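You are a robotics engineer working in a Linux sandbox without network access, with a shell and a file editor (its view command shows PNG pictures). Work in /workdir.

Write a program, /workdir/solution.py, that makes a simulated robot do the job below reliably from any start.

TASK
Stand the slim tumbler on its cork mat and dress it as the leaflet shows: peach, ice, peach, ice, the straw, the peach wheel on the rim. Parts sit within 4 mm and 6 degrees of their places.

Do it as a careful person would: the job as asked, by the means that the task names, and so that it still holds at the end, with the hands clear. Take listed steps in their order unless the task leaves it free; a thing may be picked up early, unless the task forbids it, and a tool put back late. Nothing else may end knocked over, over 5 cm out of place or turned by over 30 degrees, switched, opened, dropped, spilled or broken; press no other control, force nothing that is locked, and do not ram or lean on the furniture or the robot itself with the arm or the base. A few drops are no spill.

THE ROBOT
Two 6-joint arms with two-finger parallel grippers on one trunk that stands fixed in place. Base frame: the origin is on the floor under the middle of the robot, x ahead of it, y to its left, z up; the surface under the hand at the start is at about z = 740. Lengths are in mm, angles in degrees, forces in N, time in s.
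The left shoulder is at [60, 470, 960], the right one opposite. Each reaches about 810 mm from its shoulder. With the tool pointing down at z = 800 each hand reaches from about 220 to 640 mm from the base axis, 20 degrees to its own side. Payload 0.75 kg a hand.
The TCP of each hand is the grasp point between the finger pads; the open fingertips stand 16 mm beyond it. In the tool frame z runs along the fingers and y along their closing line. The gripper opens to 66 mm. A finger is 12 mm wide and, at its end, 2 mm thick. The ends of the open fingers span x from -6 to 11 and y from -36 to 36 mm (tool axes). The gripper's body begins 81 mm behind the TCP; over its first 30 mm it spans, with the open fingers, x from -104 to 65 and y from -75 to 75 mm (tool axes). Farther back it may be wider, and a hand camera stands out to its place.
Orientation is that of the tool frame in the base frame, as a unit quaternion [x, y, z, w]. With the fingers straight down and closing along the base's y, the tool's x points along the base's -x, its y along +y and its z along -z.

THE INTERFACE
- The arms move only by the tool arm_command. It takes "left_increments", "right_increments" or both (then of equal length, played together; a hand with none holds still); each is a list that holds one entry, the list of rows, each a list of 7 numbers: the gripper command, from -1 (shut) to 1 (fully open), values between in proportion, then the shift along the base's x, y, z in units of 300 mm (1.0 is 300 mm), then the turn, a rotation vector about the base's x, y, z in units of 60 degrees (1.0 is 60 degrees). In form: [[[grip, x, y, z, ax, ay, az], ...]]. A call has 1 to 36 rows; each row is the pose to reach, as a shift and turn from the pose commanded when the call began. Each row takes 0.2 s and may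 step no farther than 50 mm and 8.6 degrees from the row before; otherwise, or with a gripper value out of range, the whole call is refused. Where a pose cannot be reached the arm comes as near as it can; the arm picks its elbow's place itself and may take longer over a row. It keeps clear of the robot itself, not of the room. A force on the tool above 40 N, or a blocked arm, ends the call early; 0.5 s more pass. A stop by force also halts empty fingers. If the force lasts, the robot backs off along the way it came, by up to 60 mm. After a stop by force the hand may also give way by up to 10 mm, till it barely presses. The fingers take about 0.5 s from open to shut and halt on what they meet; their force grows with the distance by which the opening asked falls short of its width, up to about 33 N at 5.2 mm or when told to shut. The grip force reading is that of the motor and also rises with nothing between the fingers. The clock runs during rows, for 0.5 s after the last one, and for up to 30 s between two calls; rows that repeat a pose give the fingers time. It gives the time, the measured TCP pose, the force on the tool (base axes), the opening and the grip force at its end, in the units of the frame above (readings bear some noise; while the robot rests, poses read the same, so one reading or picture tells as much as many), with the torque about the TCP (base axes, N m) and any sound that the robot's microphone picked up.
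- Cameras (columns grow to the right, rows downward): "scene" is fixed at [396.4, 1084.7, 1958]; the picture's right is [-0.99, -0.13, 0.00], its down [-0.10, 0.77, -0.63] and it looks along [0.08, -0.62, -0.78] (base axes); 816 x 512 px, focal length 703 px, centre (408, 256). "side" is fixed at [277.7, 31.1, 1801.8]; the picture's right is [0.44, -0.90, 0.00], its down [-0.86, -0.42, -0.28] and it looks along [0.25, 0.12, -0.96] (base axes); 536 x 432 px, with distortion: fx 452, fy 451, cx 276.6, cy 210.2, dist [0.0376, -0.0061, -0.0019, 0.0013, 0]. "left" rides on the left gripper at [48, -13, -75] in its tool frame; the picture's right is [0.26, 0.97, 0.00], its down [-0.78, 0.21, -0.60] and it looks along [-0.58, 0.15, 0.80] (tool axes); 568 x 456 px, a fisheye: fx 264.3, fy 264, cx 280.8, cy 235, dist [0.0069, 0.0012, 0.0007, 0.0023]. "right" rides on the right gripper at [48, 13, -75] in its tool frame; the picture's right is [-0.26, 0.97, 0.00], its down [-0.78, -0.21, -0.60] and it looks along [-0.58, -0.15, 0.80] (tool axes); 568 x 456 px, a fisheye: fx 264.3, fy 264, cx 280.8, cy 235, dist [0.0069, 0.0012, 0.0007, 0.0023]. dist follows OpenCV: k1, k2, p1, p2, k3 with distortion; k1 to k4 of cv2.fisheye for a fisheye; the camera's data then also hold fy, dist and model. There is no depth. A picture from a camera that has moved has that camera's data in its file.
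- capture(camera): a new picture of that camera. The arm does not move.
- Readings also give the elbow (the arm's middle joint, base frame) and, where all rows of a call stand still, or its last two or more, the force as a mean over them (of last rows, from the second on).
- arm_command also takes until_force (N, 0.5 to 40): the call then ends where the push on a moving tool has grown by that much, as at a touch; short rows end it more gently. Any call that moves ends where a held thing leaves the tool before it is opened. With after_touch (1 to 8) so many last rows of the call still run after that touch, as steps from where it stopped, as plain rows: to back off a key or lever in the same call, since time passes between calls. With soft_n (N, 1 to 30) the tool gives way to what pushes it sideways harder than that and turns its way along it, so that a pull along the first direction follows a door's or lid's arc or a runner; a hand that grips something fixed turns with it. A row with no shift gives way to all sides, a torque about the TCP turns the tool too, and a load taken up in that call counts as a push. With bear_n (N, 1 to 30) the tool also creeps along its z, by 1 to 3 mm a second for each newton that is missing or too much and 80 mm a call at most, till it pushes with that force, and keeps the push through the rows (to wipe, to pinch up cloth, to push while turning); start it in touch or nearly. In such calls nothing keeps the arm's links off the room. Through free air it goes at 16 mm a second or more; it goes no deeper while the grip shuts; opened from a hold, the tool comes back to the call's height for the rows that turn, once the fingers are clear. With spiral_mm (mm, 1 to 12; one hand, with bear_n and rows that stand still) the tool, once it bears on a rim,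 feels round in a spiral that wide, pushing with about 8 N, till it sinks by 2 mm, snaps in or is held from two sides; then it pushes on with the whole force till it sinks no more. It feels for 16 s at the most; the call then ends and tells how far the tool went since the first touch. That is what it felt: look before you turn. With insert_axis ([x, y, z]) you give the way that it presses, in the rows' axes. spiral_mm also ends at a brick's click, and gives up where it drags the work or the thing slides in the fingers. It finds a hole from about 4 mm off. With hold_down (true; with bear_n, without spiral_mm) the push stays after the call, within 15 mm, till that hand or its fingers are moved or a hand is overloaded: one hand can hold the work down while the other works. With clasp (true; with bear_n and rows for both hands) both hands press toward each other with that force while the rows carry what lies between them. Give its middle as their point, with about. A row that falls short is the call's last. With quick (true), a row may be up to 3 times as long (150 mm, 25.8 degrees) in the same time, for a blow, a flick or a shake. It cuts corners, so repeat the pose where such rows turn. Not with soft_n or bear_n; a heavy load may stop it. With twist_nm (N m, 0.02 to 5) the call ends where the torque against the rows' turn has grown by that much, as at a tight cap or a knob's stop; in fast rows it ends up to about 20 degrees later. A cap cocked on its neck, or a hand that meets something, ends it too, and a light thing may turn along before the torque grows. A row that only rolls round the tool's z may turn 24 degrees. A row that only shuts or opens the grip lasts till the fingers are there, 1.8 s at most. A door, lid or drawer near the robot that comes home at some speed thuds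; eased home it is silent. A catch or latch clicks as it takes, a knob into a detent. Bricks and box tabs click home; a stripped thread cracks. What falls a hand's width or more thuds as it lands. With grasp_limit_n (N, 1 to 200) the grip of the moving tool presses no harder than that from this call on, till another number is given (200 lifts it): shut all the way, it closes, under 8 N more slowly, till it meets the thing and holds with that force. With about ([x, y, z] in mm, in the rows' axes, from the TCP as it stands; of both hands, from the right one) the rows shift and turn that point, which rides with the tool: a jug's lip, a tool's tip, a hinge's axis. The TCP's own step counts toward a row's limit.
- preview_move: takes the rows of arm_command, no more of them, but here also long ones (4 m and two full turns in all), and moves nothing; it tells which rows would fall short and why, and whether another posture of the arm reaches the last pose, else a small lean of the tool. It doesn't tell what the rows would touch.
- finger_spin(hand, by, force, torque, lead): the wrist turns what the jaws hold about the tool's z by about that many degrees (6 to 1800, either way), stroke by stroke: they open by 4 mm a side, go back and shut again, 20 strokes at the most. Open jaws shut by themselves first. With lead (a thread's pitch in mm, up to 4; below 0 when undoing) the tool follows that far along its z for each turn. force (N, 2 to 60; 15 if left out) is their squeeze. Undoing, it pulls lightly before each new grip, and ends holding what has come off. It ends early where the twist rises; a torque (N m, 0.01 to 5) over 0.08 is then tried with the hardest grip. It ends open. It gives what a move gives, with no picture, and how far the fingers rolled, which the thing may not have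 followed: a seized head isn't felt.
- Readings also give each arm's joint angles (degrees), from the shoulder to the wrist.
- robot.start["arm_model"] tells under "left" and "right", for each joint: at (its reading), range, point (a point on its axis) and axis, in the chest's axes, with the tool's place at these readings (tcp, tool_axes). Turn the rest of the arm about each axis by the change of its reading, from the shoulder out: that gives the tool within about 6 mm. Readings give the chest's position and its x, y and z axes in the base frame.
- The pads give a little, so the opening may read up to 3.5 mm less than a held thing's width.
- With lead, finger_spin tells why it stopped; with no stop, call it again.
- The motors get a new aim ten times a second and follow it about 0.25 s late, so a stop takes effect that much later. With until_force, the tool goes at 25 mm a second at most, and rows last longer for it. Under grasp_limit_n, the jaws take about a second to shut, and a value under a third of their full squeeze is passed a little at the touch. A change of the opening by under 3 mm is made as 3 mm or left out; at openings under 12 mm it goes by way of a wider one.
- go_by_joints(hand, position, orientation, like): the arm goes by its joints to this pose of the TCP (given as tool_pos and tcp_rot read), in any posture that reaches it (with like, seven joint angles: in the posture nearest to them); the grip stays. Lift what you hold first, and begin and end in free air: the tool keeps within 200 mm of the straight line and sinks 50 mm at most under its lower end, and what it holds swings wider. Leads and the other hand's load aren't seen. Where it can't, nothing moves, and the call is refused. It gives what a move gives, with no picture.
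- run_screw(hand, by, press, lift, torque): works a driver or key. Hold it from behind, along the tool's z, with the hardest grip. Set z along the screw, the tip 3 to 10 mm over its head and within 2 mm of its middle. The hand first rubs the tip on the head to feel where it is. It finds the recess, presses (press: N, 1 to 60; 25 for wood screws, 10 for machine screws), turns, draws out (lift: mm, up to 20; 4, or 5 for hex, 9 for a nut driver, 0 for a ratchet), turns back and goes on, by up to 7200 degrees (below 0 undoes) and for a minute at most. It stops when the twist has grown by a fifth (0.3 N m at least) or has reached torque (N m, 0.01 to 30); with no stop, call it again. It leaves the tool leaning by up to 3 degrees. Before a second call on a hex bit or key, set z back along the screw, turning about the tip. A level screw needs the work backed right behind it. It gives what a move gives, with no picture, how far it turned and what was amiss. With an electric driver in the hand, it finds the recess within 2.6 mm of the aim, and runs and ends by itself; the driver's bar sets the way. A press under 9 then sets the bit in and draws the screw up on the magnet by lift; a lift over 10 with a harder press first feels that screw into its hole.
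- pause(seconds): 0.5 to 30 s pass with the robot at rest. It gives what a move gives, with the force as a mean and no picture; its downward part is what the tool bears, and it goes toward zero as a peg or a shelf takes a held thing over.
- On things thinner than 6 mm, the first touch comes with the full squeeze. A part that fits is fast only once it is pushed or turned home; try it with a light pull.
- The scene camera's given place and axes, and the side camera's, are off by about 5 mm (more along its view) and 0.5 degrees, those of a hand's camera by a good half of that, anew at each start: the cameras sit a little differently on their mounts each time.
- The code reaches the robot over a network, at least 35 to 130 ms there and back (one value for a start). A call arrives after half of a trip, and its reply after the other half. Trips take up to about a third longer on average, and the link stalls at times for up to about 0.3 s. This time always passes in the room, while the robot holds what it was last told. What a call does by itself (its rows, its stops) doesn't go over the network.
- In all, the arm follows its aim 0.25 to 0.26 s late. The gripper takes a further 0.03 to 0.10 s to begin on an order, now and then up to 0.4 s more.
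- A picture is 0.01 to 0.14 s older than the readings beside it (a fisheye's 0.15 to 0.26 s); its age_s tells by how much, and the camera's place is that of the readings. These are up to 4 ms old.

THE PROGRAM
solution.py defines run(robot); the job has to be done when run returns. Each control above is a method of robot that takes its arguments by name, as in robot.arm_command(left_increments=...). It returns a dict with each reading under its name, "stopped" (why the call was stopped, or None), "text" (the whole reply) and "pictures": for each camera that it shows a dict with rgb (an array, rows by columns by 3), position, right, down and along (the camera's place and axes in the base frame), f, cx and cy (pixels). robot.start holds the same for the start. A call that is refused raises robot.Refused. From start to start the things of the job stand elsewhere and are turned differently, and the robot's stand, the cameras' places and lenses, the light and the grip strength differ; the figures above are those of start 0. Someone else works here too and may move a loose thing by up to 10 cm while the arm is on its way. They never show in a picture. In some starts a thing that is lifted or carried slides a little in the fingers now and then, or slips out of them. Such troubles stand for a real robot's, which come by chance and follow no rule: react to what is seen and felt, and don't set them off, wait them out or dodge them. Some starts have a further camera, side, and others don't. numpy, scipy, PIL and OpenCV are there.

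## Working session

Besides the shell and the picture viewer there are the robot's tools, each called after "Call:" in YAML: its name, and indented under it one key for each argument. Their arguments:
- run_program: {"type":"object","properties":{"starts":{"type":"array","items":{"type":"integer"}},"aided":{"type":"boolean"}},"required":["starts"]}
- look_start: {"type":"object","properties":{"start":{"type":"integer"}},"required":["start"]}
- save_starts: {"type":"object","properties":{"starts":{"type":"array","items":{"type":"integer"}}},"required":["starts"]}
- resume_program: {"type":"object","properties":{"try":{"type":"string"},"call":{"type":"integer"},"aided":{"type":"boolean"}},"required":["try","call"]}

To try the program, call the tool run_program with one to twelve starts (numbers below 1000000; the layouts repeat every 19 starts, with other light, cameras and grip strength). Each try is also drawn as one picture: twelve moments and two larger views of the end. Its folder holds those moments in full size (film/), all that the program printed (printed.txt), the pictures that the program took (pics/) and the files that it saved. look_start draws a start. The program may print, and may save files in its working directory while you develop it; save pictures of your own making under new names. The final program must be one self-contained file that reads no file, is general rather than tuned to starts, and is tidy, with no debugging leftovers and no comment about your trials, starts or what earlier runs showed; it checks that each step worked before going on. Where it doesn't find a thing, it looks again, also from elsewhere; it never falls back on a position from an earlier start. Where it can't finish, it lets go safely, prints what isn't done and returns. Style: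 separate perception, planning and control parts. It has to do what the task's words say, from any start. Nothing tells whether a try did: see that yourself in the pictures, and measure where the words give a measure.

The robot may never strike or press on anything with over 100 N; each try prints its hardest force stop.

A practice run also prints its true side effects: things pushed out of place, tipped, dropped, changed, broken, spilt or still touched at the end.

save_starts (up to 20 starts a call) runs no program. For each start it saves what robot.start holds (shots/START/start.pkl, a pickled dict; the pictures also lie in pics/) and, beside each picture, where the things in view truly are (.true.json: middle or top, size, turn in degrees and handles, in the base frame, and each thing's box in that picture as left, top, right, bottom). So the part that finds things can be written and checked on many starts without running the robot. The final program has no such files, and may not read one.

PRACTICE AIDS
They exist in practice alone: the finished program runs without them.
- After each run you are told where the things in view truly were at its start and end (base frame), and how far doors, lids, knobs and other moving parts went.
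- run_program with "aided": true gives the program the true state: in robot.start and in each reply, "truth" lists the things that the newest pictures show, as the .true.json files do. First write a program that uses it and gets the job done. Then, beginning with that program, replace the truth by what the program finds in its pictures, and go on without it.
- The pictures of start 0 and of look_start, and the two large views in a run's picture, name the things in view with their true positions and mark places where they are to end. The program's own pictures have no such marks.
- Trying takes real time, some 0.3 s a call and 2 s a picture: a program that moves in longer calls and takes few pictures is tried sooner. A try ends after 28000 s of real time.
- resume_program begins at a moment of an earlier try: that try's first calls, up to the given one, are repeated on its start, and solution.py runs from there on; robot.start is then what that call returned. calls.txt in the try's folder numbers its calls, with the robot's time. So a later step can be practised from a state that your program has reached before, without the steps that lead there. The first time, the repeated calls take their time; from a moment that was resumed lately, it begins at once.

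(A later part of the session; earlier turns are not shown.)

```bash
cd /workdir && sed -n 1,420p src/p2_perception.py
```

```text
# ======================================================================================
# The things
# ======================================================================================

GLASS_RADIUS, GLASS_BORE, GLASS_HEIGHT, GLASS_DEPTH = 29.0, 26.0, 160.0, 146.0
MAT_RECESS = 6.0
STRAW_RADIUS, STRAW_LENGTH, STRAW_PITCH = 3.0, 190.0, 19.0
WHEEL_RADIUS, WHEEL_THICKNESS, WHEEL_SLIT = 25.0, 10.0, 21.0
PEACH_SIDE, ICE_SIDE = 27.5, 33.0


@dataclass(eq=False)
class Kind:
    """What a thing looks like: a convex shape that stands out in one colour channel."""
    shape: np.ndarray
    channel: str
    level: float            # the channel's usual step at the outline
    height: float = 0.0     # of its origin over what it stands on
    period: float = 0.0     # the turn about its z after which it looks the same; 0 if round
    radius: float = 0.0     # of the blob that it makes, seen from above
    tall: bool = False      # whether it may hide other things
    share: float = 1.0      # the part of the outline that shows in the channel
    bulk: np.ndarray = None     # points all over it, where the shape alone won't do

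    def __post_init__(self):
        self.bulk = self.shape if self.bulk is None else self.bulk


MAT = Kind(np.vstack([ring(46.9, -11), ring(48.7, -1.5), ring(47.3, 0)]), "warm", 35, 11, 0, 48)
GLASS = Kind(np.vstack([ring(r, z) for r, z in [(29.6, -18.2), (30, -2.2), (29.4, -0.6), (27.8, 0)]]),
             "pink", 22, GLASS_HEIGHT, 0, 29, True,
             bulk=np.vstack([ring(GLASS_RADIUS, z, 24) for z in np.linspace(-GLASS_HEIGHT, 0, 9)]))
FOOT = Kind(np.vstack([ring(GLASS_RADIUS, z - GLASS_HEIGHT) for z in (0, 35)]), "cool", 35)    # of the glass, against the mat
BOARD = Kind(np.vstack([rounded_rectangle(169.3, 109.3, 3, z) for z in (-10, 0)]), "warm", 35, 10, 180, 66)
PAN = Kind(np.vstack([rounded_rectangle(142, 91.5, 12, -0.7), rounded_rectangle(120, 70, 11, -12)]),
           "warm", 25, 12, 180, 55)
PAN_FLOOR = rounded_rectangle(120, 70, 10, -10)
STAND = Kind(rounded_cube(50, 1), "warm", 35, 25, 90, 30, True)
PEACH = Kind(rounded_cube(PEACH_SIDE, 2.2), "yellow", 70, 14.4, 90, 17, True)
ICE = Kind(rounded_cube(ICE_SIDE, 6), "rough", 60, 17.5, 90, 19, True)
WHEEL = Kind(np.vstack([ring(WHEEL_RADIUS, s * WHEEL_THICKNESS / 2)[:, [0, 2, 1]] for s in (-1, 1)]),
             "yellow", 70, 36, 180, 17, True)
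STRAW = Kind(np.vstack([ring(STRAW_RADIUS, s * STRAW_LENGTH / 2, 12) for s in (-1, 1)]), "pink", 90, 101, 0, 3, True, 0.5,
             np.vstack([ring(STRAW_RADIUS, z * STRAW_LENGTH, 4) for z in np.linspace(-0.5, 0.5, 39)]))

PAD = np.array([3.0, 0.0, 12.0])    # where the fingers touch what they hold, in the tool frame
# Cuts through a finger in the tool frame: z, then the spans of x and of y beyond half the opening.
FINGER_CUTS = [(16.35, (-1.94, 7.95), (0.0, 1.7)), (-14, (-12.7, 14.05), (2.9, 14.9)),
               (-36, (-21, 22), (4.5, 27)), (-62, (-30, 31), (3, 44)), (-82, (-30, 31), (3, 44))]


def finger_part(width, sign, part):
    return np.array([[x, sign * (width / 2 + y), z]
                     for z, xs, ys in FINGER_CUTS[part:part + 2] for x in xs for y in ys])


# ======================================================================================
# Perception: pictures
# ======================================================================================

class Picture:
    """One picture with its lens, its colours balanced on the blue table."""
    TABLE_COLOUR = np.array([125.0, 143.0, 163.0], np.float32)
    FISHEYE_FIELD = 63.0

    def __init__(self, camera, data):
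        self.camera, self.data = camera, data
        self.fisheye = data.get("model") == "fisheye"
        self.pose = pose(data["position"], from_axes([data["right"], data["down"], data["along"]]))
        self.rgb = cv2.GaussianBlur(np.asarray(data["rgb"], np.float32), (0, 0), 0.6)
        self.blind = np.zeros(self.rgb.shape[:2], np.uint8)
        if self.fisheye:
            self.blind[:] = 1
            centre = (round(data["cx"]), round(data["cy"]))
            cv2.circle(self.blind, centre, int(data["f"] * np.radians(self.FISHEYE_FIELD)), 0, -1)
        self.blind[:2], self.blind[-2:], self.blind[:, :2], self.blind[:, -2:] = 1, 1, 1, 1
        self.channels = {}

    @property
    def eye(self):
        return self.pose[:3, 3]

    def pixels(self, points):
        x, y, z = np.moveaxis((points - self.eye) @ self.pose[:3, :3], -1, 0)
        k = self.data.get("dist", [0.0] * 5)
        if self.fisheye:
            r = np.hypot(x, y) + 1e-9
            t = np.minimum(np.arctan2(r, z), 1.8)
            scale = t * np.polyval([k[3], k[2], k[1], k[0], 1], t * t) / r
            a, b = x * scale, y * scale
        else:
            a, b = x / np.maximum(z, 1), y / np.maximum(z, 1)
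            r2 = np.minimum(a * a + b * b, 2.0)
            scale = np.polyval([k[4], k[1], k[0], 1], r2)
            a, b = (a * scale + 2 * k[2] * a * b + k[3] * (r2 + 2 * a * a),
                    b * scale + 2 * k[3] * a * b + k[2] * (r2 + 2 * b * b))
        f = self.data["f"]
        return np.stack([f * a + self.data["cx"], self.data.get("fy", f) * b + self.data["cy"]], -1)

    def scale_at(self, point):
        """Pixels per mm at this point."""
        return self.data["f"] / length(point - self.eye)

    def balance(self, gain):
        """Scales the colours to give the table its own. The given gain serves if too little of it shows."""
        grid = np.stack(np.meshgrid(np.arange(380, 760, 8), np.arange(-220, 660, 8), [TABLE]), -1).reshape(-1, 3)
        uv = self.pixels(grid)
        colours = nearest(self.rgb, uv)[nearest(self.blind, uv) == 0]
        colours = colours[colours[:, 2] > max(60, 0.6 * np.median(colours[:, 2]))] if len(colours) else colours
        if len(colours) > 150:
            blueness = colours[:, 2] / (colours[:, 0] + 1)
            gain = self.TABLE_COLOUR / np.median(colours[blueness >= np.quantile(blueness, 0.35)], axis=0)
        self.rgb = self.rgb * gain
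        return gain

    def channel(self, name):
        if name not in self.channels:
            r, g, b = np.moveaxis(self.rgb, -1, 0)
            self.channels[name] = {
                "warm": lambda: r - b * self.TABLE_COLOUR[0] / self.TABLE_COLOUR[2],
                "cool": lambda: np.clip(55 - self.channel("warm"), 0, 55),
                "pink": lambda: np.maximum(r - 2 * g + b, 0),
                "yellow": lambda: np.maximum((r + g) / 2 - b, 0),
                "dark": lambda: np.maximum(160 - self.rgb.max(2), 0),
                "rough": lambda: self.roughness((r + g + b) / 3),
            }[name]()
        return self.channels[name]

    def roughness(self, grey):
        """Patches of texture that stand out from the grain. Clear ice shows in no other way."""
        slope = np.hypot(cv2.Sobel(grey, -1, 1, 0), cv2.Sobel(grey, -1, 0, 1)) / 8
        grain = np.quantile(slope[self.blind == 0], 0.3)
        rough = np.clip(35 * (slope - 3 * grain - 0.5), 0, 90).astype(np.float32)
        return cv2.morphologyEx(rough, cv2.MORPH_CLOSE, cv2.getStructuringElement(cv2.MORPH_ELLIPSE, (9, 9)))

    def compare(self, earlier, points, earlier_points):
        """Adds the channel "change": what differs from an earlier picture, laid over this one at the points."""
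        warp = cv2.estimateAffine2D(earlier.pixels(earlier_points), self.pixels(points), method=cv2.LMEDS)[0]
        change = cv2.GaussianBlur(self.rgb - cv2.warpAffine(earlier.rgb, warp, self.rgb.shape[1::-1]), (0, 0), 1.3)
        change = np.minimum(np.linalg.norm(change, axis=2), 60)
        self.channels["change"] = cv2.morphologyEx(change, cv2.MORPH_CLOSE, np.ones((4, 4)))

    def stripes(self, T, along):
        """The stripes on a stretch of a straw at pose T, as a complex number: their strength and phase."""
        facing = np.cross(T[:3, 2], np.cross(self.eye - T[:3, 3], T[:3, 2]))
        uv = self.pixels(placed(T, along[:, None] * UP) + STRAW_RADIUS * unit(facing))
        pink, red = (map_coordinates(image, uv.T[::-1], order=1) for image in (self.channel("pink"), self.rgb[..., 0]))
        phase = 2 * np.pi * along / STRAW_PITCH
        waves = np.c_[np.cos(phase), np.sin(phase), np.ones(len(phase))]
        return complex(*np.linalg.lstsq(waves, pink / (red + 10), rcond=None)[0][:2])

    def shown(self, kind):
        """How much each pixel looks like a thing of this kind, from 0 to 1."""
        return np.clip(self.channel(kind.channel) / (1.5 * kind.level), 0, 1)

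    def cover(self, mask, points, margin):
        """Marks in the mask what the convex hull of the points hides."""
        outline = Outline(self, points, 6)
        if len(outline.uv) > 2:
            polygon = [np.round(outline.uv).astype(np.int32)]
            cv2.fillPoly(mask, polygon, 1)
            cv2.polylines(mask, polygon, True, 1, 2 * margin + 1)

    def region(self, points, margin):
        mask = np.zeros_like(self.blind)
        self.cover(mask, points, margin)
        return mask


def nearest(image, uv):
    columns = np.clip(np.round(uv[..., 0]).astype(int), 0, image.shape[1] - 1)
    rows = np.clip(np.round(uv[..., 1]).astype(int), 0, image.shape[0] - 1)
    return image[rows, columns]


class Outline:
    """Evenly spaced points on the outline of a convex shape, as a picture would show it."""

    def __init__(self, picture, corners, spacing=3.0):
        self.picture = picture
        rays = unit(corners - picture.eye)
        middle = unit(rays.min(0) + rays.max(0))
        if (rays @ middle).min() < 0.05 or (rays @ picture.pose[:3, 2]).max() < 0.2:
            self.points, self.uv, self.normals = np.zeros((0, 3)), np.zeros((0, 2)), np.zeros((0, 2))
            return
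        flat = rays @ turn_onto(UP, middle)
        first = cv2.convexHull((1000 * flat[:, :2] / flat[:, 2:]).astype(np.float32), returnPoints=False).ravel()
        second = np.roll(first, -1)
        spans = np.linalg.norm(rays[first] - rays[second], axis=1) * picture.data["f"]
        ends = np.r_[0, np.cumsum(spans)]
        count = int(np.clip(ends[-1] / spacing, 24, 240))
        along = (np.arange(count) + 0.5) * ends[-1] / count
        k = np.searchsorted(ends, along) - 1
        a, b = corners[first[k]], corners[second[k]]
        self.points = a + (b - a) * ((along - ends[k]) / spans[k])[:, None]
        self.uv = picture.pixels(self.points)
        tangents = unit(picture.pixels(self.points + 0.05 * unit(b - a)) - self.uv)
        self.normals = tangents[:, ::-1] * [1, -1] * np.sign(picture.pose[:3, 2] @ middle + 1.0)

    def motion(self, origin):
        """How the points move in the picture with a twist of the shape about the origin."""
        slopes = np.stack([self.picture.pixels(self.points + 0.05 * e) - self.uv for e in np.eye(3)], -1) / 0.05
        return np.concatenate([slopes, np.radians(np.cross((self.points - origin)[:, None], slopes))], -1)

    def in_sight(self, hidden):
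        return nearest(hidden, self.uv) == 0

    def contrast(self, shown, hidden, shifts, reach):
        """For each set of shifts of the points, the mean step from outside to inside."""
        uv = self.uv + shifts
        seen = nearest(hidden, uv) == 0
        steps = nearest(shown, uv - reach * self.normals) - nearest(shown, uv + reach * self.normals)
        return (steps * seen).sum(-1) / np.maximum(seen.sum(-1), 0.6 * len(self.uv))

    def edges(self, channel, reach):
        """For each point, how far outward the picture's best edge lies, and its step."""
        offsets = np.arange(-reach - 2, reach + 2.01, 0.5)
        uv = self.uv[:, None] + offsets[:, None] * self.normals[:, None]
        profile = map_coordinates(channel, [uv[..., 1], uv[..., 0]], order=1, mode="nearest")
        steps, offsets = profile[:, :-6] - profile[:, 6:], offsets[3:-3]
        best = np.clip(np.argmax(steps * np.exp(-0.5 * (offsets / reach) ** 2), 1), 1, len(offsets) - 2)
        before, peak, after = (steps[np.arange(len(best)), best + k] for k in (-1, 0, 1))
        fine = np.clip(0.5 * (before - after) / np.minimum(before - 2 * peak + after, -1e-6), -1, 1)
        return offsets[best] + 0.5 * fine, peak


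@dataclass
class Match:
    """A shape fitted to a picture. Its unknowns are scaled to a prior spread of one."""
    values: np.ndarray
    covariance: np.ndarray
    visible: float = 0.0    # the part of the outline that is in sight
    support: float = 0.0    # the part of that which lies on an edge
    contrast: float = 0.0


def coarse_match(picture, kind, T, root, hidden):
    """Tries the poses within the prior, given by its root, on a grid."""
    corners = placed(T, kind.shape)
    outline = Outline(picture, corners, 7)
    seen = outline.in_sight(hidden)
    if not len(seen):
        return np.zeros(6)
    motion = outline.motion(T[:3, 3]) @ root
    used = motion[seen] if seen.mean() > 0.3 else motion
    _, spreads, axes = np.linalg.svd(used.reshape(-1, 6) / np.sqrt(len(used)), full_matrices=False)
    step = max(1.5, np.cbrt(np.prod(np.maximum(7 * spreads[:3], 2)) / 12000))
    ticks = [np.arange(-n, n + 1) * step / max(s, 1e-6) for s in spreads[:3] for n in [int(3.5 * s / step)]]
    grid = np.stack(np.meshgrid(*ticks), -1).reshape(-1, 3)
    grid = grid[(grid ** 2).sum(1) < 3.6 ** 2] @ axes[:3]
    scores = outline.contrast(picture.shown(kind), hidden, np.einsum("pij,gj->gpi", motion, grid), max(2.0, step))
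    return grid[np.argmax(scores - 0.006 * (grid ** 2).sum(1))]


def match(picture, kind, T, root, hidden, search=True):
    """Fits the outline of a shape near pose T to the edges in a picture."""
    values = coarse_match(picture, kind, T, root, hidden) if search else np.zeros(6)
    channel = picture.shown(kind) * 1.5 * kind.level if kind is MAT else picture.channel(kind.channel)
    scale = picture.scale_at(T[:3, 3])
    growth, drift, noise = 0.4 + 0.15 * scale, 0.15 + 0.1 * scale, 0.7 + 0.1 * scale
    for reach in (6, 4, 3, 2.5, 2.5):
        moved = nudged(T, root @ values)
        outline = Outline(picture, placed(moved, kind.shape))
        seen = outline.in_sight(hidden)
        if seen.sum() < 8:
            return Match(values, np.eye(6))
        offsets, steps = outline.edges(channel, reach)
        good = seen & (steps > 0.3 * kind.level)
        rows = np.einsum("pi,pij->pj", outline.normals, outline.motion(moved[:3, 3])) @ root
        A = np.c_[rows, np.full(len(rows), growth), drift * outline.normals][good]
        wanted = (offsets + rows @ values)[good]
        unknowns = np.r_[values, 0, 0, 0]
        for softness in (reach, reach / 2, 1.0):
            weights = 1 / (1 + ((wanted - A @ unknowns) / (softness * noise)) ** 2) / noise ** 2
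            covariance = np.linalg.inv((A.T * weights) @ A + np.eye(9))
            unknowns = covariance @ (A.T * weights) @ wanted
        values = unknowns[:6]
    support = (abs(wanted - A @ unknowns) < 1.5 * noise).sum() / seen.sum() / kind.share
    contrast = outline.contrast(picture.shown(kind), hidden, 0.0, 2.0) / kind.share
    return Match(values, covariance[:6, :6], seen.mean(), support, float(contrast))


# ======================================================================================
# Perception: the estimate of the world
# ======================================================================================

class Body:
    """A camera or a thing. Its pose is in the base frame, or in the tool frame of its holder."""

    def __init__(self, name, kind, span):
        self.name, self.kind, self.span = name, kind, span
        self.pose, self.holder, self.fit = None, None, None
        self.last_place = None      # where it was when it went missing


class ArmModel:
    """Where an arm's tool truly is: its readings plus a joint offset, a sag and a wobble."""
    OFFSET = np.array([1.5, 1.5, 1.5, 2.5, 2.5, 2.5])
    SAG = np.array([0.0, 0.5, 0.5, 0.7, 0.7, 0.0])
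    WOBBLE = np.array([0.04, 0.06, 0.06, 0.12, 0.12, 0.12])

    def __init__(self, start, side, span):
        self.side, self.span = side, span
        self.kinematics = Kinematics(start, side)
        self.errors = np.zeros(18)
        self.read(start)

    def read(self, reply):
        rotation = Rotation.from_quat(reply[self.side + "_tcp_rot"]).as_matrix()
        self.reading = pose(reply[self.side + "_tool_pos"], rotation)
        self.joints = np.array(reply[self.side + "_joint angles"])[Kinematics.JOINTS]
        self.width = reply[self.side + "_grip_width"]

    def error_terms(self):
        T, J, points = self.kinematics.forward(self.joints)
        levers = np.cross(placed(T, [0, 0, -100]) - points, -UP)
        return np.hstack([np.eye(6), np.diag((levers * J[3:].T).sum(1) / 500), np.eye(6)])

    def true_joints(self):
        return self.joints + self.error_terms() @ self.errors

    def tool(self):
        """The tool's true pose, and its twist per unit of each error."""
        true, J, _ = self.kinematics.forward(self.true_joints())
        return true @ inverse(self.kinematics.forward(self.joints)[0]) @ self.reading, J @ self.error_terms()


class World:
    """A Kalman filter over the poses of the cameras and things and over the arms' errors."""
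    THINGS = {"mat": MAT, "glass": GLASS, "board": BOARD, "pan": PAN, "stand": STAND, "peach 1": PEACH,
              "peach 2": PEACH, "wheel": WHEEL, "ice 1": ICE, "ice 2": ICE, "straw": STRAW}

    def __init__(self, start):
        self.cov = np.zeros((0, 0))
        self.arms, self.cameras, self.told_mounts, self.gains = {}, {}, {}, {}
        for side in SIDES:
            spreads = np.r_[ArmModel.OFFSET, ArmModel.SAG, ArmModel.WOBBLE]
            self.arms[side] = ArmModel(start, side, self.add_unknowns(spreads))
        for name, data in start["pictures"].items():
            camera = self.cameras[name] = Body(name, None, self.add_unknowns(np.zeros(6)))
            told = Picture(name, data).pose
            if name in SIDES:
                self.told_mounts[name] = inverse(self.arms[name].reading) @ told
                self.put(camera, self.told_mounts[name], [3, 3, 3, 0.25, 0.25, 0.25], name)
            else:
                self.put(camera, told, [6, 6, 7, 0.5, 0.5, 0.5])
        self.things = {name: Body(name, kind, self.add_unknowns(np.zeros(6))) for name, kind in self.THINGS.items()}

    def add_unknowns(self, spreads):
        span = slice(len(self.cov), len(self.cov) + len(spreads))
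        self.cov = np.pad(self.cov, (0, len(spreads)))
        self.loosen(span, spreads)
        return span

    def loosen(self, span, spreads):
        self.cov[span, span] += np.diag(np.square(spreads))

    def put(self, body, T, spreads, holder=None):
        """Starts a body's estimate anew."""
        body.pose, body.holder = T, holder
        self.cov[body.span], self.cov[:, body.span] = 0, 0
        self.loosen(body.span, spreads)

    def lose(self, thing):
        if thing.pose is not None:
            thing.last_place = self.place(thing)
        thing.pose, thing.holder = None, None

    def known(self):
        return [thing for thing in self.things.values() if thing.pose is not None]

    def tool(self, side):
        return self.arms[side].tool()[0]

    def where(self, body):
        return body.pose if body.holder is None else self.tool(body.holder) @ body.pose

    def place(self, body):
        return self.where(body)[:3, 3]

    def load(self, side):
        return next((thing for thing in self.known() if thing.holder == side), None)

    def read(self, reply):
        """Takes new readings. The farther an arm has moved, the less is known of its wobble."""
        for arm in self.arms.values():
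            before = arm.joints
            arm.read(reply)
            kept = np.exp(-length(arm.joints - before) / 25 - 0.02)
            wobble = slice(arm.span.stop - 6, arm.span.stop)
            arm.errors[12:] *= kept
            self.cov[wobble] *= kept
            self.cov[:, wobble] *= kept
            self.loosen(wobble, ArmModel.WOBBLE * np.sqrt(1 - kept ** 2))

    def sensitivity(self, body, point):
        """The body's twist about a point for a unit of each unknown."""
        G = np.zeros((6, len(self.cov)))
        axes = np.eye(3)
        if body.holder is not None:
            arm = self.arms[body.holder]
            tool, J = arm.tool()
            G[:, arm.span], axes = twists_at(point - tool[:3, 3], J), tool[:3, :3]
        if body.span is not None:
            G[:, body.span] = twists_at(point - self.where(body)[:3, 3], np.kron(np.eye(2), axes))
        return G

    def correct(self, change):
        for arm in self.arms.values():
            arm.errors += change[arm.span]
        for body in [*self.cameras.values(), *self.known()]:
            body.pose = nudged(body.pose, change[body.span])

    def develop(self, name, data):
        """Makes a Picture of a camera's data."""
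        picture = Picture(name, data)
        if name in SIDES:
            self.arms[name].reading = picture.pose @ inverse(self.told_mounts[name])
        picture.pose = self.where(self.cameras[name])
        picture.field = picture.blind.copy()
```

```bash
cd /workdir && sed -n 420,580p src/p2_perception.py; cat src/p3_eyes.py
```

```text
        picture.field = picture.blind.copy()
        if name in SIDES:
            self.cover_fingers(picture, picture.blind, name)
        self.gains[name] = picture.balance(self.gains.get(name, np.ones(3, np.float32)))
        return picture

    def cover_fingers(self, picture, mask, side):
        for sign, part in itertools.product((-1, 1), range(len(FINGER_CUTS) - 1)):
            picture.cover(mask, placed(self.tool(side), finger_part(self.arms[side].width, sign, part)), 3)

    def ground(self, point):
        """The height of what a thing at this place would stand on."""
        for name, floor, reach in (("board", 0, (85, 55)), ("pan", -10, (68, 43)), ("mat", -MAT_RECESS, (8, 8))):
            base = self.things[name]
            if base.pose is not None and (abs(placed(inverse(base.pose), point)[:2]) < reach).all():
                return base.pose[2, 3] + floor
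        return TABLE

    def inside(self, name, points):
        """Which of the points lie within the glass or the stand."""
        vessel = self.things[name]
        if vessel.pose is None:
            return np.zeros(len(points), bool)
        local = placed(inverse(self.where(vessel)), points)
        return (np.hypot(local[:, 0], local[:, 1]) < GLASS_BORE) & (local[:, 2] < vessel.kind.bulk[:, 2].max())

    def hidden(self, picture, thing, T=None):
        """The mask of where the thing can't be made out: at pose T, or wherever it may be."""
        mask, pan = picture.blind.copy(), self.things["pan"]
        for side in set(SIDES) - {picture.camera, thing.holder}:
            self.cover_fingers(picture, mask, side)
        if thing.kind is STRAW and T is not None:
            points = placed(T, STRAW.bulk)
            sunk = self.inside("glass", points) | self.inside("stand", points)
            if sunk.any():
                picture.cover(mask, points[sunk], 10)
            return mask
        if thing.kind is ICE and pan.pose is not None:
            mask |= picture.region(placed(pan.pose, PAN.shape), 5) > picture.region(placed(pan.pose, PAN_FLOOR), 0)
        for other in self.known():
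            at = self.where(other)
            nearer = T is None or length(at[:3, 3] - picture.eye) < length(T[:3, 3] - picture.eye)
            if other is not thing and other.kind.tall and nearer:
                picture.cover(mask, placed(at, other.kind.bulk), 2)
        return mask

    def measure(self, picture, thing, hidden=None, search=True, part=None):
        """Fits a thing, or a part of it, to the picture and, if it fits, corrects the estimate.

        Returns True if it was seen, False if it is missing, and None if its place is out of sight.
        """
        camera = self.cameras[picture.camera]
        picture.pose, T = self.where(camera), self.where(thing)
        H = self.sensitivity(thing, T[:3, 3]) - self.sensitivity(camera, T[:3, 3])
        variances, axes = np.linalg.eigh(H @ self.cov @ H.T)
        spreads = np.sqrt(np.maximum(variances, 1e-8))
        hidden = self.hidden(picture, thing, T) if hidden is None else hidden
        fit = thing.fit = match(picture, part or thing.kind, T, axes * spreads, hidden, search)
        if fit.visible < 0.35 * thing.kind.share:
            return None
        if fit.support < 0.5 or fit.values @ fit.values > 36:
            return False
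        gain = self.cov @ H.T @ axes / spreads
        self.correct(gain @ fit.values)
        self.cov -= gain @ (np.eye(6) - fit.covariance) @ gain.T
        picture.pose = self.where(camera)
        return True

    def observe(self, picture, things):
        """Measures the things in turn. A large correction is refined in a second pass."""
        prior, before = self.cov.copy(), picture.pose
        seen = {thing: self.measure(picture, thing) for thing in things}
        if length(twist_between(before, picture.pose)[3:]) > 0.8:
            self.cov = prior
            for thing in sorted(things, key=lambda thing: not seen[thing]):
                seen[thing] = self.measure(picture, thing, search=not seen[thing])
        return seen

    def measure_foot(self, picture):
        """Measures the glass by where its foot hides the mat."""
        glass, mat = self.things["glass"], self.things["mat"]
        on_mat = cv2.erode(picture.region(placed(mat.pose, MAT.shape), 0), np.ones((9, 9)))
        core = picture.region(placed(self.where(glass), np.vstack([ring(25, 22 - GLASS_HEIGHT), ring(25, 0)])), 0)
        return self.measure(picture, glass, picture.blind | 1 - on_mat | core, part=FOOT)

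    def calibrate_mount(self, picture):
        """Finds how a hand's camera sits from where it shows the fingertips."""
        side = picture.camera
        width = self.arms[side].width
        prior = self.cov.copy()
        for search, sign in itertools.product((True, False), (-1, 1)):
            if sign < 0:
                self.cov = prior.copy()
            tip = Body("fingertip", Kind(finger_part(width, sign, 0), "dark", 60), None)
            tip.pose, tip.holder = np.eye(4), side
            hidden = picture.field.copy()
            picture.pose = self.where(self.cameras[side])
            picture.cover(hidden, placed(self.tool(side), finger_part(width, sign, 1)), 2)
            if not self.measure(picture, tip, hidden, search):
                return False
        return True


# ======================================================================================
# Perception: searching
# ======================================================================================

WORK_AREA = ((280.0, -300.0), (820.0, 760.0))


def around(point, reach):
    return np.maximum(point[:2] - reach, WORK_AREA[0]), np.minimum(point[:2] + reach, WORK_AREA[1])


def blobs(picture, kind, z, area, hidden, count):
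    """The likeliest places at height z for a blob of this kind."""
    cell = 2.0
    grid = np.stack(np.meshgrid(*(np.arange(a - 80, b + 80, cell) for a, b in zip(*area)), [z], indexing="ij"), -1)
    grid = grid[:, :, 0]
    uv = picture.pixels(grid).astype(np.float32)
    seen = (nearest(hidden, uv) == 0).astype(np.float32)
    shown = cv2.remap(picture.shown(kind), uv[..., 0], uv[..., 1], cv2.INTER_LINEAR) * seen
    r = np.hypot(*np.meshgrid(*[np.arange(-60, 61) * cell] * 2)) / kind.radius
    inside, outside = (abs(r - 0.95) < 0.15, abs(r - 1.5) < 0.2) if kind is GLASS else (r < 0.9, abs(r - 1.4) < 0.25)

    def mean(region):
        weights = region.astype(np.float32) / region.sum()
        return cv2.filter2D(shown, -1, weights) / np.maximum(cv2.filter2D(seen, -1, weights), 0.6)

    score = mean(inside) - mean(outside)
    score[((grid[..., :2] < area[0]) | (grid[..., :2] > area[1])).any(-1)] = 0
    places = []
    while len(places) < count and score.max() > 0.08:
        places.append(grid[np.unravel_index(score.argmax(), score.shape)])
        score[np.linalg.norm(grid - places[-1], axis=-1) < kind.radius] = 0
    return places


def best_turn(picture, kind, place, spreads, hidden):
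    """Fits a thing near a place, however it is turned. Returns a score and the pose."""
    root, best = np.diag(spreads), (0.0, None)
    for yaw in np.arange(0, kind.period or 1, 22.5):
        T = pose(place, turn(yaw * UP))
        fit = match(picture, kind, T, root, hidden)
        if fit.visible > 0.45 and fit.contrast * fit.support > best[0]:
            best = (fit.contrast * fit.support, nudged(T, root @ fit.values))
    return best


def candidates(picture, kind, z, area, hidden, count=6):
    """Upright things of this kind in the picture, best first, as (score, pose)."""
    slack = 0.15 * kind.radius + 2
    spreads = [slack, slack, 0.3, 0.3, 0.3, 5.0 if kind.period else 1e-3]
    found = [best_turn(picture, kind, place, spreads, hidden) for place in blobs(picture, kind, z, area, hidden, count)]
    return sorted(found, key=lambda item: -item[0])

class Eyes:
    """Takes pictures and keeps the world up to date with them."""
    SURE = 0.42     # the least score of a find

    def __init__(self, robot, world):
        self.robot, self.world = robot, world
        self.picture, self.calibrated = None, set()
        self.last_inside, self.stripes = None, None

    def capture(self, camera):
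        data = self.robot.capture(camera=camera)["pictures"][camera]
        self.picture = self.world.develop(camera, data)
        if camera in SIDES and camera not in self.calibrated and self.world.calibrate_mount(self.picture):
            self.calibrated.add(camera)
        return self.picture

    def look(self, camera, picture=None):
        """Measures the known things in a new picture, the large ones first. Returns which of them it shows."""
        self.picture = picture or self.capture(camera)
        things = [thing for thing in self.world.known()
                  if thing.kind is not ICE or length(self.world.place(thing) - self.picture.eye) < 300]
        return defaultdict(lambda: None, self.world.observe(self.picture, things))

    def spot(self, thing, area=WORK_AREA, ground=TABLE):
        """Searches the last picture for a thing and, if it is there, takes it into the world."""
        world, picture, kind = self.world, self.picture, thing.kind
        hidden = world.hidden(picture, thing)
        taken = [world.place(other) for other in world.known() if other.kind.channel == kind.channel]
        for score, T in candidates(picture, kind, ground + kind.height, area, hidden):
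            if score > self.SURE and all(length(T[:2, 3] - place[:2]) > 20 for place in taken):
                ray = T[:3, 3] - picture.eye
                T = shifted(T, ray * (world.ground(T[:3, 3]) + kind.height - T[2, 3]) / ray[2])
                tilt = 1.5 if kind is ICE else 0.3
                world.put(thing, T, [25, 25, 0.5, tilt, tilt, 8 if kind.period else 0])
                if world.measure(picture, thing, search=False):
                    return True
                thing.pose = None
        return False

    def spot_at(self, thing, T, spreads):
        """Searches the last picture for a thing near a pose."""
        self.world.put(thing, T, spreads)
        if not self.world.measure(self.picture, thing):
            thing.pose = None
        return thing.pose is not None

    def spot_in_glass(self, piece, depth):
        """Finds the piece that is new in the last picture, which looks down into the glass.

        Returns its pose from the middle of the rim, or None.
        """
        picture, rim, kind = self.picture, self.world.place(self.world.things["glass"]), piece.kind
        marks = ring(GLASS_BORE, -120, 8)
        if kind is ICE:
            earlier, earlier_rim = self.last_inside
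            picture.compare(earlier, rim + marks, earlier_rim + marks)
            kind = replace(kind, channel="change", level=35)
        hidden = picture.blind | 1 - picture.region(rim + ring(GLASS_BORE - 1, -18), 0)
        score, T = best_turn(picture, kind, rim - depth * UP, [4, 4, 1.5, 6, 6, 8], hidden)
        print("in glass", piece.name, round(score, 2), T is not None and (T[:3, 3] - rim, round(wrapped(bearing(T[:3, 0]), 90))))  # dbg
        if score < 0.12:
            return None
        self.last_inside = picture, rim
        return shifted(T, -rim)

    def track_straw(self, straw):
        """Corrects the held straw by its stripes: its lean toward the camera, and its place along itself.

        Returns how far it has slid up in the fingers since the last time.
        """
        world, picture = self.world, self.picture
        tool, T = world.tool(straw.holder), world.where(straw)
        pads = placed(tool, PAD)
        along = np.arange(placed(inverse(T), pads)[2] - 5, 6 - STRAW_LENGTH / 2, -0.5)
        sunk = world.inside("glass", placed(T, along[:, None] * UP))
        if not sunk.any():
            axis = unit(np.cross(picture.eye - pads, T[:3, 2]))
            T = max((swung(T, pads, angle * axis) for angle in np.arange(-6, 6, 0.1)),
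                    key=lambda T: abs(picture.stripes(T, along)))
        stripes = picture.stripes(T, along[:int(np.clip((~sunk).sum(), 38, 76))])
        self.stripes = self.stripes or stripes
        slid = wrapped(np.angle(stripes / self.stripes) * STRAW_PITCH / (2 * np.pi) - 3.5, STRAW_PITCH) + 3.5
        straw.pose = inverse(tool) @ T @ pose(slid * UP)
        return slid
```

```bash
cd /workdir && cat src/p4_planning.py src/p5_control.py
```

```text
# ======================================================================================
# Planning
# ======================================================================================

FULL_WIDTH = 66.0


class Trouble(Exception):
    """A step did not work out."""


def hand_at(point, heading, lean):
    """The pose with the pads at the point, the fingers closing level and leaning along the heading."""
    ahead, c, s = direction(heading), np.cos(np.radians(lean)), np.sin(np.radians(lean))
    x, z = -c * ahead - s * UP, s * ahead - c * UP
    R = np.array([x, np.cross(z, x), z]).T
    return pose(point - R @ PAD, R)


def holding(held, T, heading=None):
    """The hand's pose that brings its load to pose T. A round load is turned to give the hand this heading."""
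    if heading is not None:
        T = T @ pose(rotation=turn((heading - heading_of(inverse(held))) * UP))
    return T @ inverse(held)


def centred(held, kind):
    """A thing's pose in the tool frame once the pads have closed on it."""
    if kind is STRAW:
        held = pose(PAD, turn_onto(held[:3, 2], held[:3, 2] * [1, 0, 1])) @ shifted(held, -PAD)
    return shifted(held, [0, -held[1, 3], 0])


def heading_of(T):
    return bearing(T[:3, 1]) - 90


def widest_gap(obstacles):
    """The side of the glass on which the straw has most room. Obstacles are (points, how far they give way)."""
    hulls = [(cv2.convexHull(points[:, :2].astype(np.float32)), give) for points, give in obstacles]
    sides = np.arange(0, 360, 4.0)
    rooms = np.array([[give - cv2.pointPolygonTest(hull, (GLASS_BORE - STRAW_RADIUS) * direction(side)[:2], True)
                       for hull, give in hulls] for side in sides]) - STRAW_RADIUS
    risks = sum(np.roll(np.exp(-rooms / 1.5).sum(1), k) for k in range(-2, 3))
    print("gap", sides[np.argmin(risks)], rooms[np.argmin(risks)])  # dbg
    return float(sides[np.argmin(risks)])


def hand_boxes(width):
    """Boxes round the gripper in the tool frame, as pairs of corners."""
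    boxes = [((-108, -25, -150), (-30, 25, -80)), ((-42, -75, -140), (42, 75, -80)),
             ((35, -28, -110), (66, 28, -62)), ((-38, -38, -240), (38, 38, -140))]
    for z0, z1, x0, x1, thick in [(8, 16, -6, 11, 5), (0, 8, -8, 12, 9), (-15, 0, -13, 14, 15),
                                  (-35, -15, -20, 20, 24), (-80, -35, -30, 33, 40)]:
        boxes += [((x0, width / 2, z0), (x1, width / 2 + thick, z1)),
                  ((x0, -width / 2 - thick, z0), (x1, -width / 2, z1))]
    return np.array(boxes, float)


def box_points(boxes, spacing):
    return np.vstack([np.stack(np.meshgrid(*(np.linspace(a, b, 2 + int((b - a) / spacing)) for a, b in zip(*box))),
                               -1).reshape(-1, 3) for box in boxes])


def distance_to_boxes(points, boxes):
    outside = np.maximum(boxes[:, 0] - points[:, None], points[:, None] - boxes[:, 1])
    return float(np.sqrt((np.maximum(outside, 0) ** 2).sum(-1).min()))


class Planner:
    """Picks poses and routes for one arm."""
    LONGEST_REACH = 594.0   # from shoulder to wrist

    def __init__(self, world, side):
        self.world, self.side = world, side
        self.model = world.arms[side]
        self.kinematics = self.model.kinematics

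    def outward(self, point):
        return bearing(point - self.kinematics.shoulder)

    def wrist(self, T):
        """The wrist's place as seen from the shoulder."""
        return placed(T, [0, 0, -200]) - self.kinematics.shoulder

    def within_reach(self, T):
        """The pose, drawn in toward the shoulder as far as is needed."""
        wrist = self.wrist(T)
        excess = length(wrist[:2]) - np.sqrt((self.LONGEST_REACH - 3) ** 2 - wrist[2] ** 2)
        return shifted(T, -max(excess, 0) * direction(bearing(wrist)))

    def view(self, point, height, lean=15.0, swing=0.0):
        """A pose from which the hand's camera sees a point well."""
        heading = self.outward(point) + swing
        ahead = (height + 70) * np.tan(np.radians(lean + 8)) - 65
        return self.within_reach(hand_at(point + height * UP - ahead * direction(heading), heading, lean))

    def view_down(self, point):
        """A pose with the hand's camera at the point, from where it sees what is right below."""
        mount = self.world.cameras[self.side].pose[:3, 3]
        spin = pose(rotation=turn(-90 * UP))
        options = [(lean / 5, pose(point - T[:3, :3] @ mount, T[:3, :3]))
                   for lean in range(15, 45, 5) for T in [hand_at(point, self.outward(point), lean) @ spin]]
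        return self.choose(options, FULL_WIDTH, rise=0.0)

    def present(self):
        return self.kinematics.solve(self.world.tool(self.side), self.model.true_joints())

    def posture(self, T):
        """The joints for a pose, with the elbow up and the wrist bent the usual way."""
        joints = self.kinematics.solve(T, [-bearing(self.wrist(T)), 30, 70, 0, 60, 0])
        if joints[4] < 0:
            joints[3:] = joints[3] + 180, -joints[4], joints[5] + 180
        return wrapped(joints)

    def strain(self, T):
        """How awkward a pose is for the arm; infinite if it is out of reach."""
        reach = length(self.wrist(T))
        if reach > self.LONGEST_REACH:
            return np.inf
        joints, limits = self.posture(T), self.kinematics.limits
        miss = length(twist_between(self.kinematics.forward(joints)[0], T))
        if miss > 0.5 or joints[4] < 12 or (joints < limits[:, 0] + 8).any() or (joints > limits[:, 1] - 8).any():
            return np.inf
        return max(reach - 555, 0) / 4 + max(30 - joints[4], 0) / 2

    def clearance(self, T, width, ignore=()):
        """The least gap that the hand and its load leave to the things and the table."""
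        boxes, to_tool = hand_boxes(width), inverse(T)
        gaps = [placed(T, box_points(boxes, 1e3))[:, 2].min() - TABLE]
        loads = [placed(T @ thing.pose, thing.kind.bulk) for thing in self.world.known() if thing.holder == self.side]
        for thing in self.world.known():
            if thing not in ignore and thing.holder != self.side:
                at, bulk = self.world.where(thing), thing.kind.bulk
                gaps.append(distance_to_boxes(placed(to_tool @ at, bulk), boxes))
                bounds = np.array([[bulk.min(0), bulk.max(0)]])
                gaps += [distance_to_boxes(placed(inverse(at), load), bounds) for load in loads]
        for other in self.world.arms.values():
            at = self.world.tool(other.side)
            if other is not self.model and length(at[:3, 3] - T[:3, 3]) < 350:
                gaps.append(distance_to_boxes(placed(to_tool @ at, box_points(hand_boxes(other.width), 25)), boxes))
        return min(gaps)

    def choose(self, options, width, ignore=(), rise=60.0):
        """The best of (cost, pose, ...) options that the hand can come down to from above."""
        best, best_cost = None, np.inf
        for option in sorted(options, key=lambda option: option[0]):
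            cost, T = option[:2]
            if cost >= best_cost:
                break
            cost += max(self.strain(T), self.strain(shifted(T, rise * UP)))
            if cost < best_cost:
                gap = min(self.clearance(shifted(T, dz * UP), width, ignore) for dz in (0, rise / 2, rise))
                cost += np.inf if gap < 2 else 2 * max(12 - gap, 0)
                if cost < best_cost:
                    best, best_cost = option, cost
        if best is None:
            raise Trouble("no pose is in reach and clear")
        return best[1:] if len(best) > 2 else best[1]

    def line(self, joints, goal, step=26.0):
        """Joint steps that take the tool straight to the goal."""
        start = self.kinematics.forward(joints)[0]
        way = twist_between(start, goal)
        count = int(np.ceil(max(length(way[:3]) / step, length(way[3:]) / min(5.5, step / 2), 1)))
        path = []
        for k in range(1, count + 1):
            joints = self.kinematics.solve(nudged(start, way * k / count), joints)
            path.append(joints)
        return path

    def sweep(self, joints, goal, step=26.0):
        """Even joint steps to the goal."""
        way = self.posture(goal) - joints
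        speeds = np.array([self.kinematics.forward(joints + f * way)[1] @ way for f in np.linspace(0, 1, 7)])
        count = int(np.ceil(max(np.linalg.norm(speeds[:, :3], axis=1).max() / step,
                                np.linalg.norm(speeds[:, 3:], axis=1).max() / 5.5, abs(way).max() / 9, 1)))
        return [joints + way * k / count for k in range(1, count + 1)]

    def route(self, goal, width, level=False, step=26.0, gap=14.0, ignore=()):
        """Up, across and down to the goal, as low as is clear. With level, a load stays upright."""
        joints, here = self.present(), self.world.tool(self.side)
        ends = min(self.clearance(here, width, ignore), self.clearance(goal, width, ignore))
        for height in max(here[2, 3], goal[2, 3]) + np.arange(0, 260, 15):
            first, second = (self.within_reach(shifted(T, (height - T[2, 3]) * UP)) for T in (here, goal))
            up = self.line(joints, first, step) if height > here[2, 3] + 1 else []
            across = (self.line if level else self.sweep)(up[-1] if up else joints, second, step)
            wanted = gap if height > max(here[2, 3], goal[2, 3]) else min(gap, max(ends - 1, 8))
            if all(self.clearance(self.kinematics.forward(q)[0], width, ignore) >= wanted for q in across):
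                return up + across + (self.line(across[-1], goal, step) if height > goal[2, 3] + 1 else [])
        raise Trouble("no clear route")

# ======================================================================================
# Control
# ======================================================================================

class Arm:
    """Drives one arm. Its joints stick, so each command leads the way that a joint is going."""
    PLAY = np.array([0.10, 0.72, 0.13, 0.13, 0.18, 0.11])   # the lead that a joint needs to move
    MOST_ROWS = 34

    def __init__(self, robot, world, side):
        self.robot, self.world, self.side = robot, world, side
        self.plan, self.model = Planner(world, side), world.arms[side]
        self.opening, self.held_width = FULL_WIDTH, 0.0
        self.forget_command()

    @property
    def tool(self):
        return self.world.tool(self.side)

    @property
    def width(self):
        return self.model.width

    def forget_command(self):
        self.command, self.lead = self.model.joints.copy(), np.zeros(6)

    def play(self, joints):
        T, _, points = self.model.kinematics.forward(joints)
        reach = length((placed(T, [0, 0, -100]) - points[1])[:2])
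        return self.PLAY * [1, reach / 525, 1, 1, 1, 1]

    def send(self, commands, **options):
        """Plays joint commands as rows. Returns why the call was stopped, or None."""
        forward = self.model.kinematics.forward
        start = forward(self.command)[0]
        rows = [[float(self.opening / 33 - 1), *map(float, twist_between(start, forward(q)[0]) / ([300] * 3 + [60] * 3))]
                for q in commands]
        try:
            reply = self.robot.arm_command(**{self.side + "_increments": [rows]}, **options)
        except self.robot.Refused as refusal:
            raise Trouble(f"a move was refused: {refusal}")
        self.world.read(reply)
        self.command = commands[-1]
        if reply["stopped"]:
            self.forget_command()
        return reply["stopped"]

    def follow(self, path, rest=2, **options):
        """Moves along a path of true joint angles, then rests for some rows."""
        joints, command, commands = self.plan.present(), self.command, []
        for following in path:
            step, play = following - joints, self.play(following)
            lead = np.clip(self.lead + step * play / 0.025, -play, play)
            command = command + step + lead - self.lead
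            commands.append(command)
            joints, self.lead = following, lead
        commands += [command] * rest
        for first in range(0, len(commands), self.MOST_ROWS):
            stopped = self.send(commands[first:first + self.MOST_ROWS], **options)
            if stopped:
                raise Trouble(f"the {self.side} arm was stopped: {stopped}")

    def slide(self, goal, step=26.0, **options):
        self.follow(self.plan.line(self.plan.present(), goal, step), **options)

    def rise(self, height, step=26.0):
        self.slide(self.plan.within_reach(shifted(self.tool, height * UP)), step)

    def travel(self, goal, **options):
        self.follow(self.plan.route(goal, self.width, **options))

    def settle(self, goal, across=0.6, down=1.2, angle=0.6, tries=7):
        """Corrects the pose till it is at the goal, asking a little less with each try."""
        for attempt in range(tries):
            error = twist_between(self.tool, goal) / (1 + 0.15 * attempt)
            if length(error[:2]) < across and abs(error[2]) < down and length(error[3:]) < angle:
                return
            self.slide(goal, 10.0, rest=1)

    def open(self, width=FULL_WIDTH):
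        self.opening = min(width, FULL_WIDTH)
        self.send([self.command] * 2)

    def shut(self, force):
        """Shuts the fingers with this force at most. Returns the width at which they halt."""
        self.opening = 0.0
        self.send([self.command] * 3, grasp_limit_n=force)
        for _ in range(6):
            before = self.width
            self.send([self.command] * 2)
            if abs(self.width - before) < 0.3:
                break
        return self.width


    def pinch(self, width):
        """Closes on a thin, soft thing by asking for just under its width, since shutting would crush it."""
        for squeeze in (1.0, 1.0, 1.3, 1.3, 1.6, 1.6, 1.8, 1.8):
            self.open(width + 4.5)
            self.opening = width - squeeze
            self.send([self.command] * 3, grasp_limit_n=2)
            print("pinch", squeeze, self.width)  # dbg
            if self.width < width - 0.55:
                break
        return self.width
```

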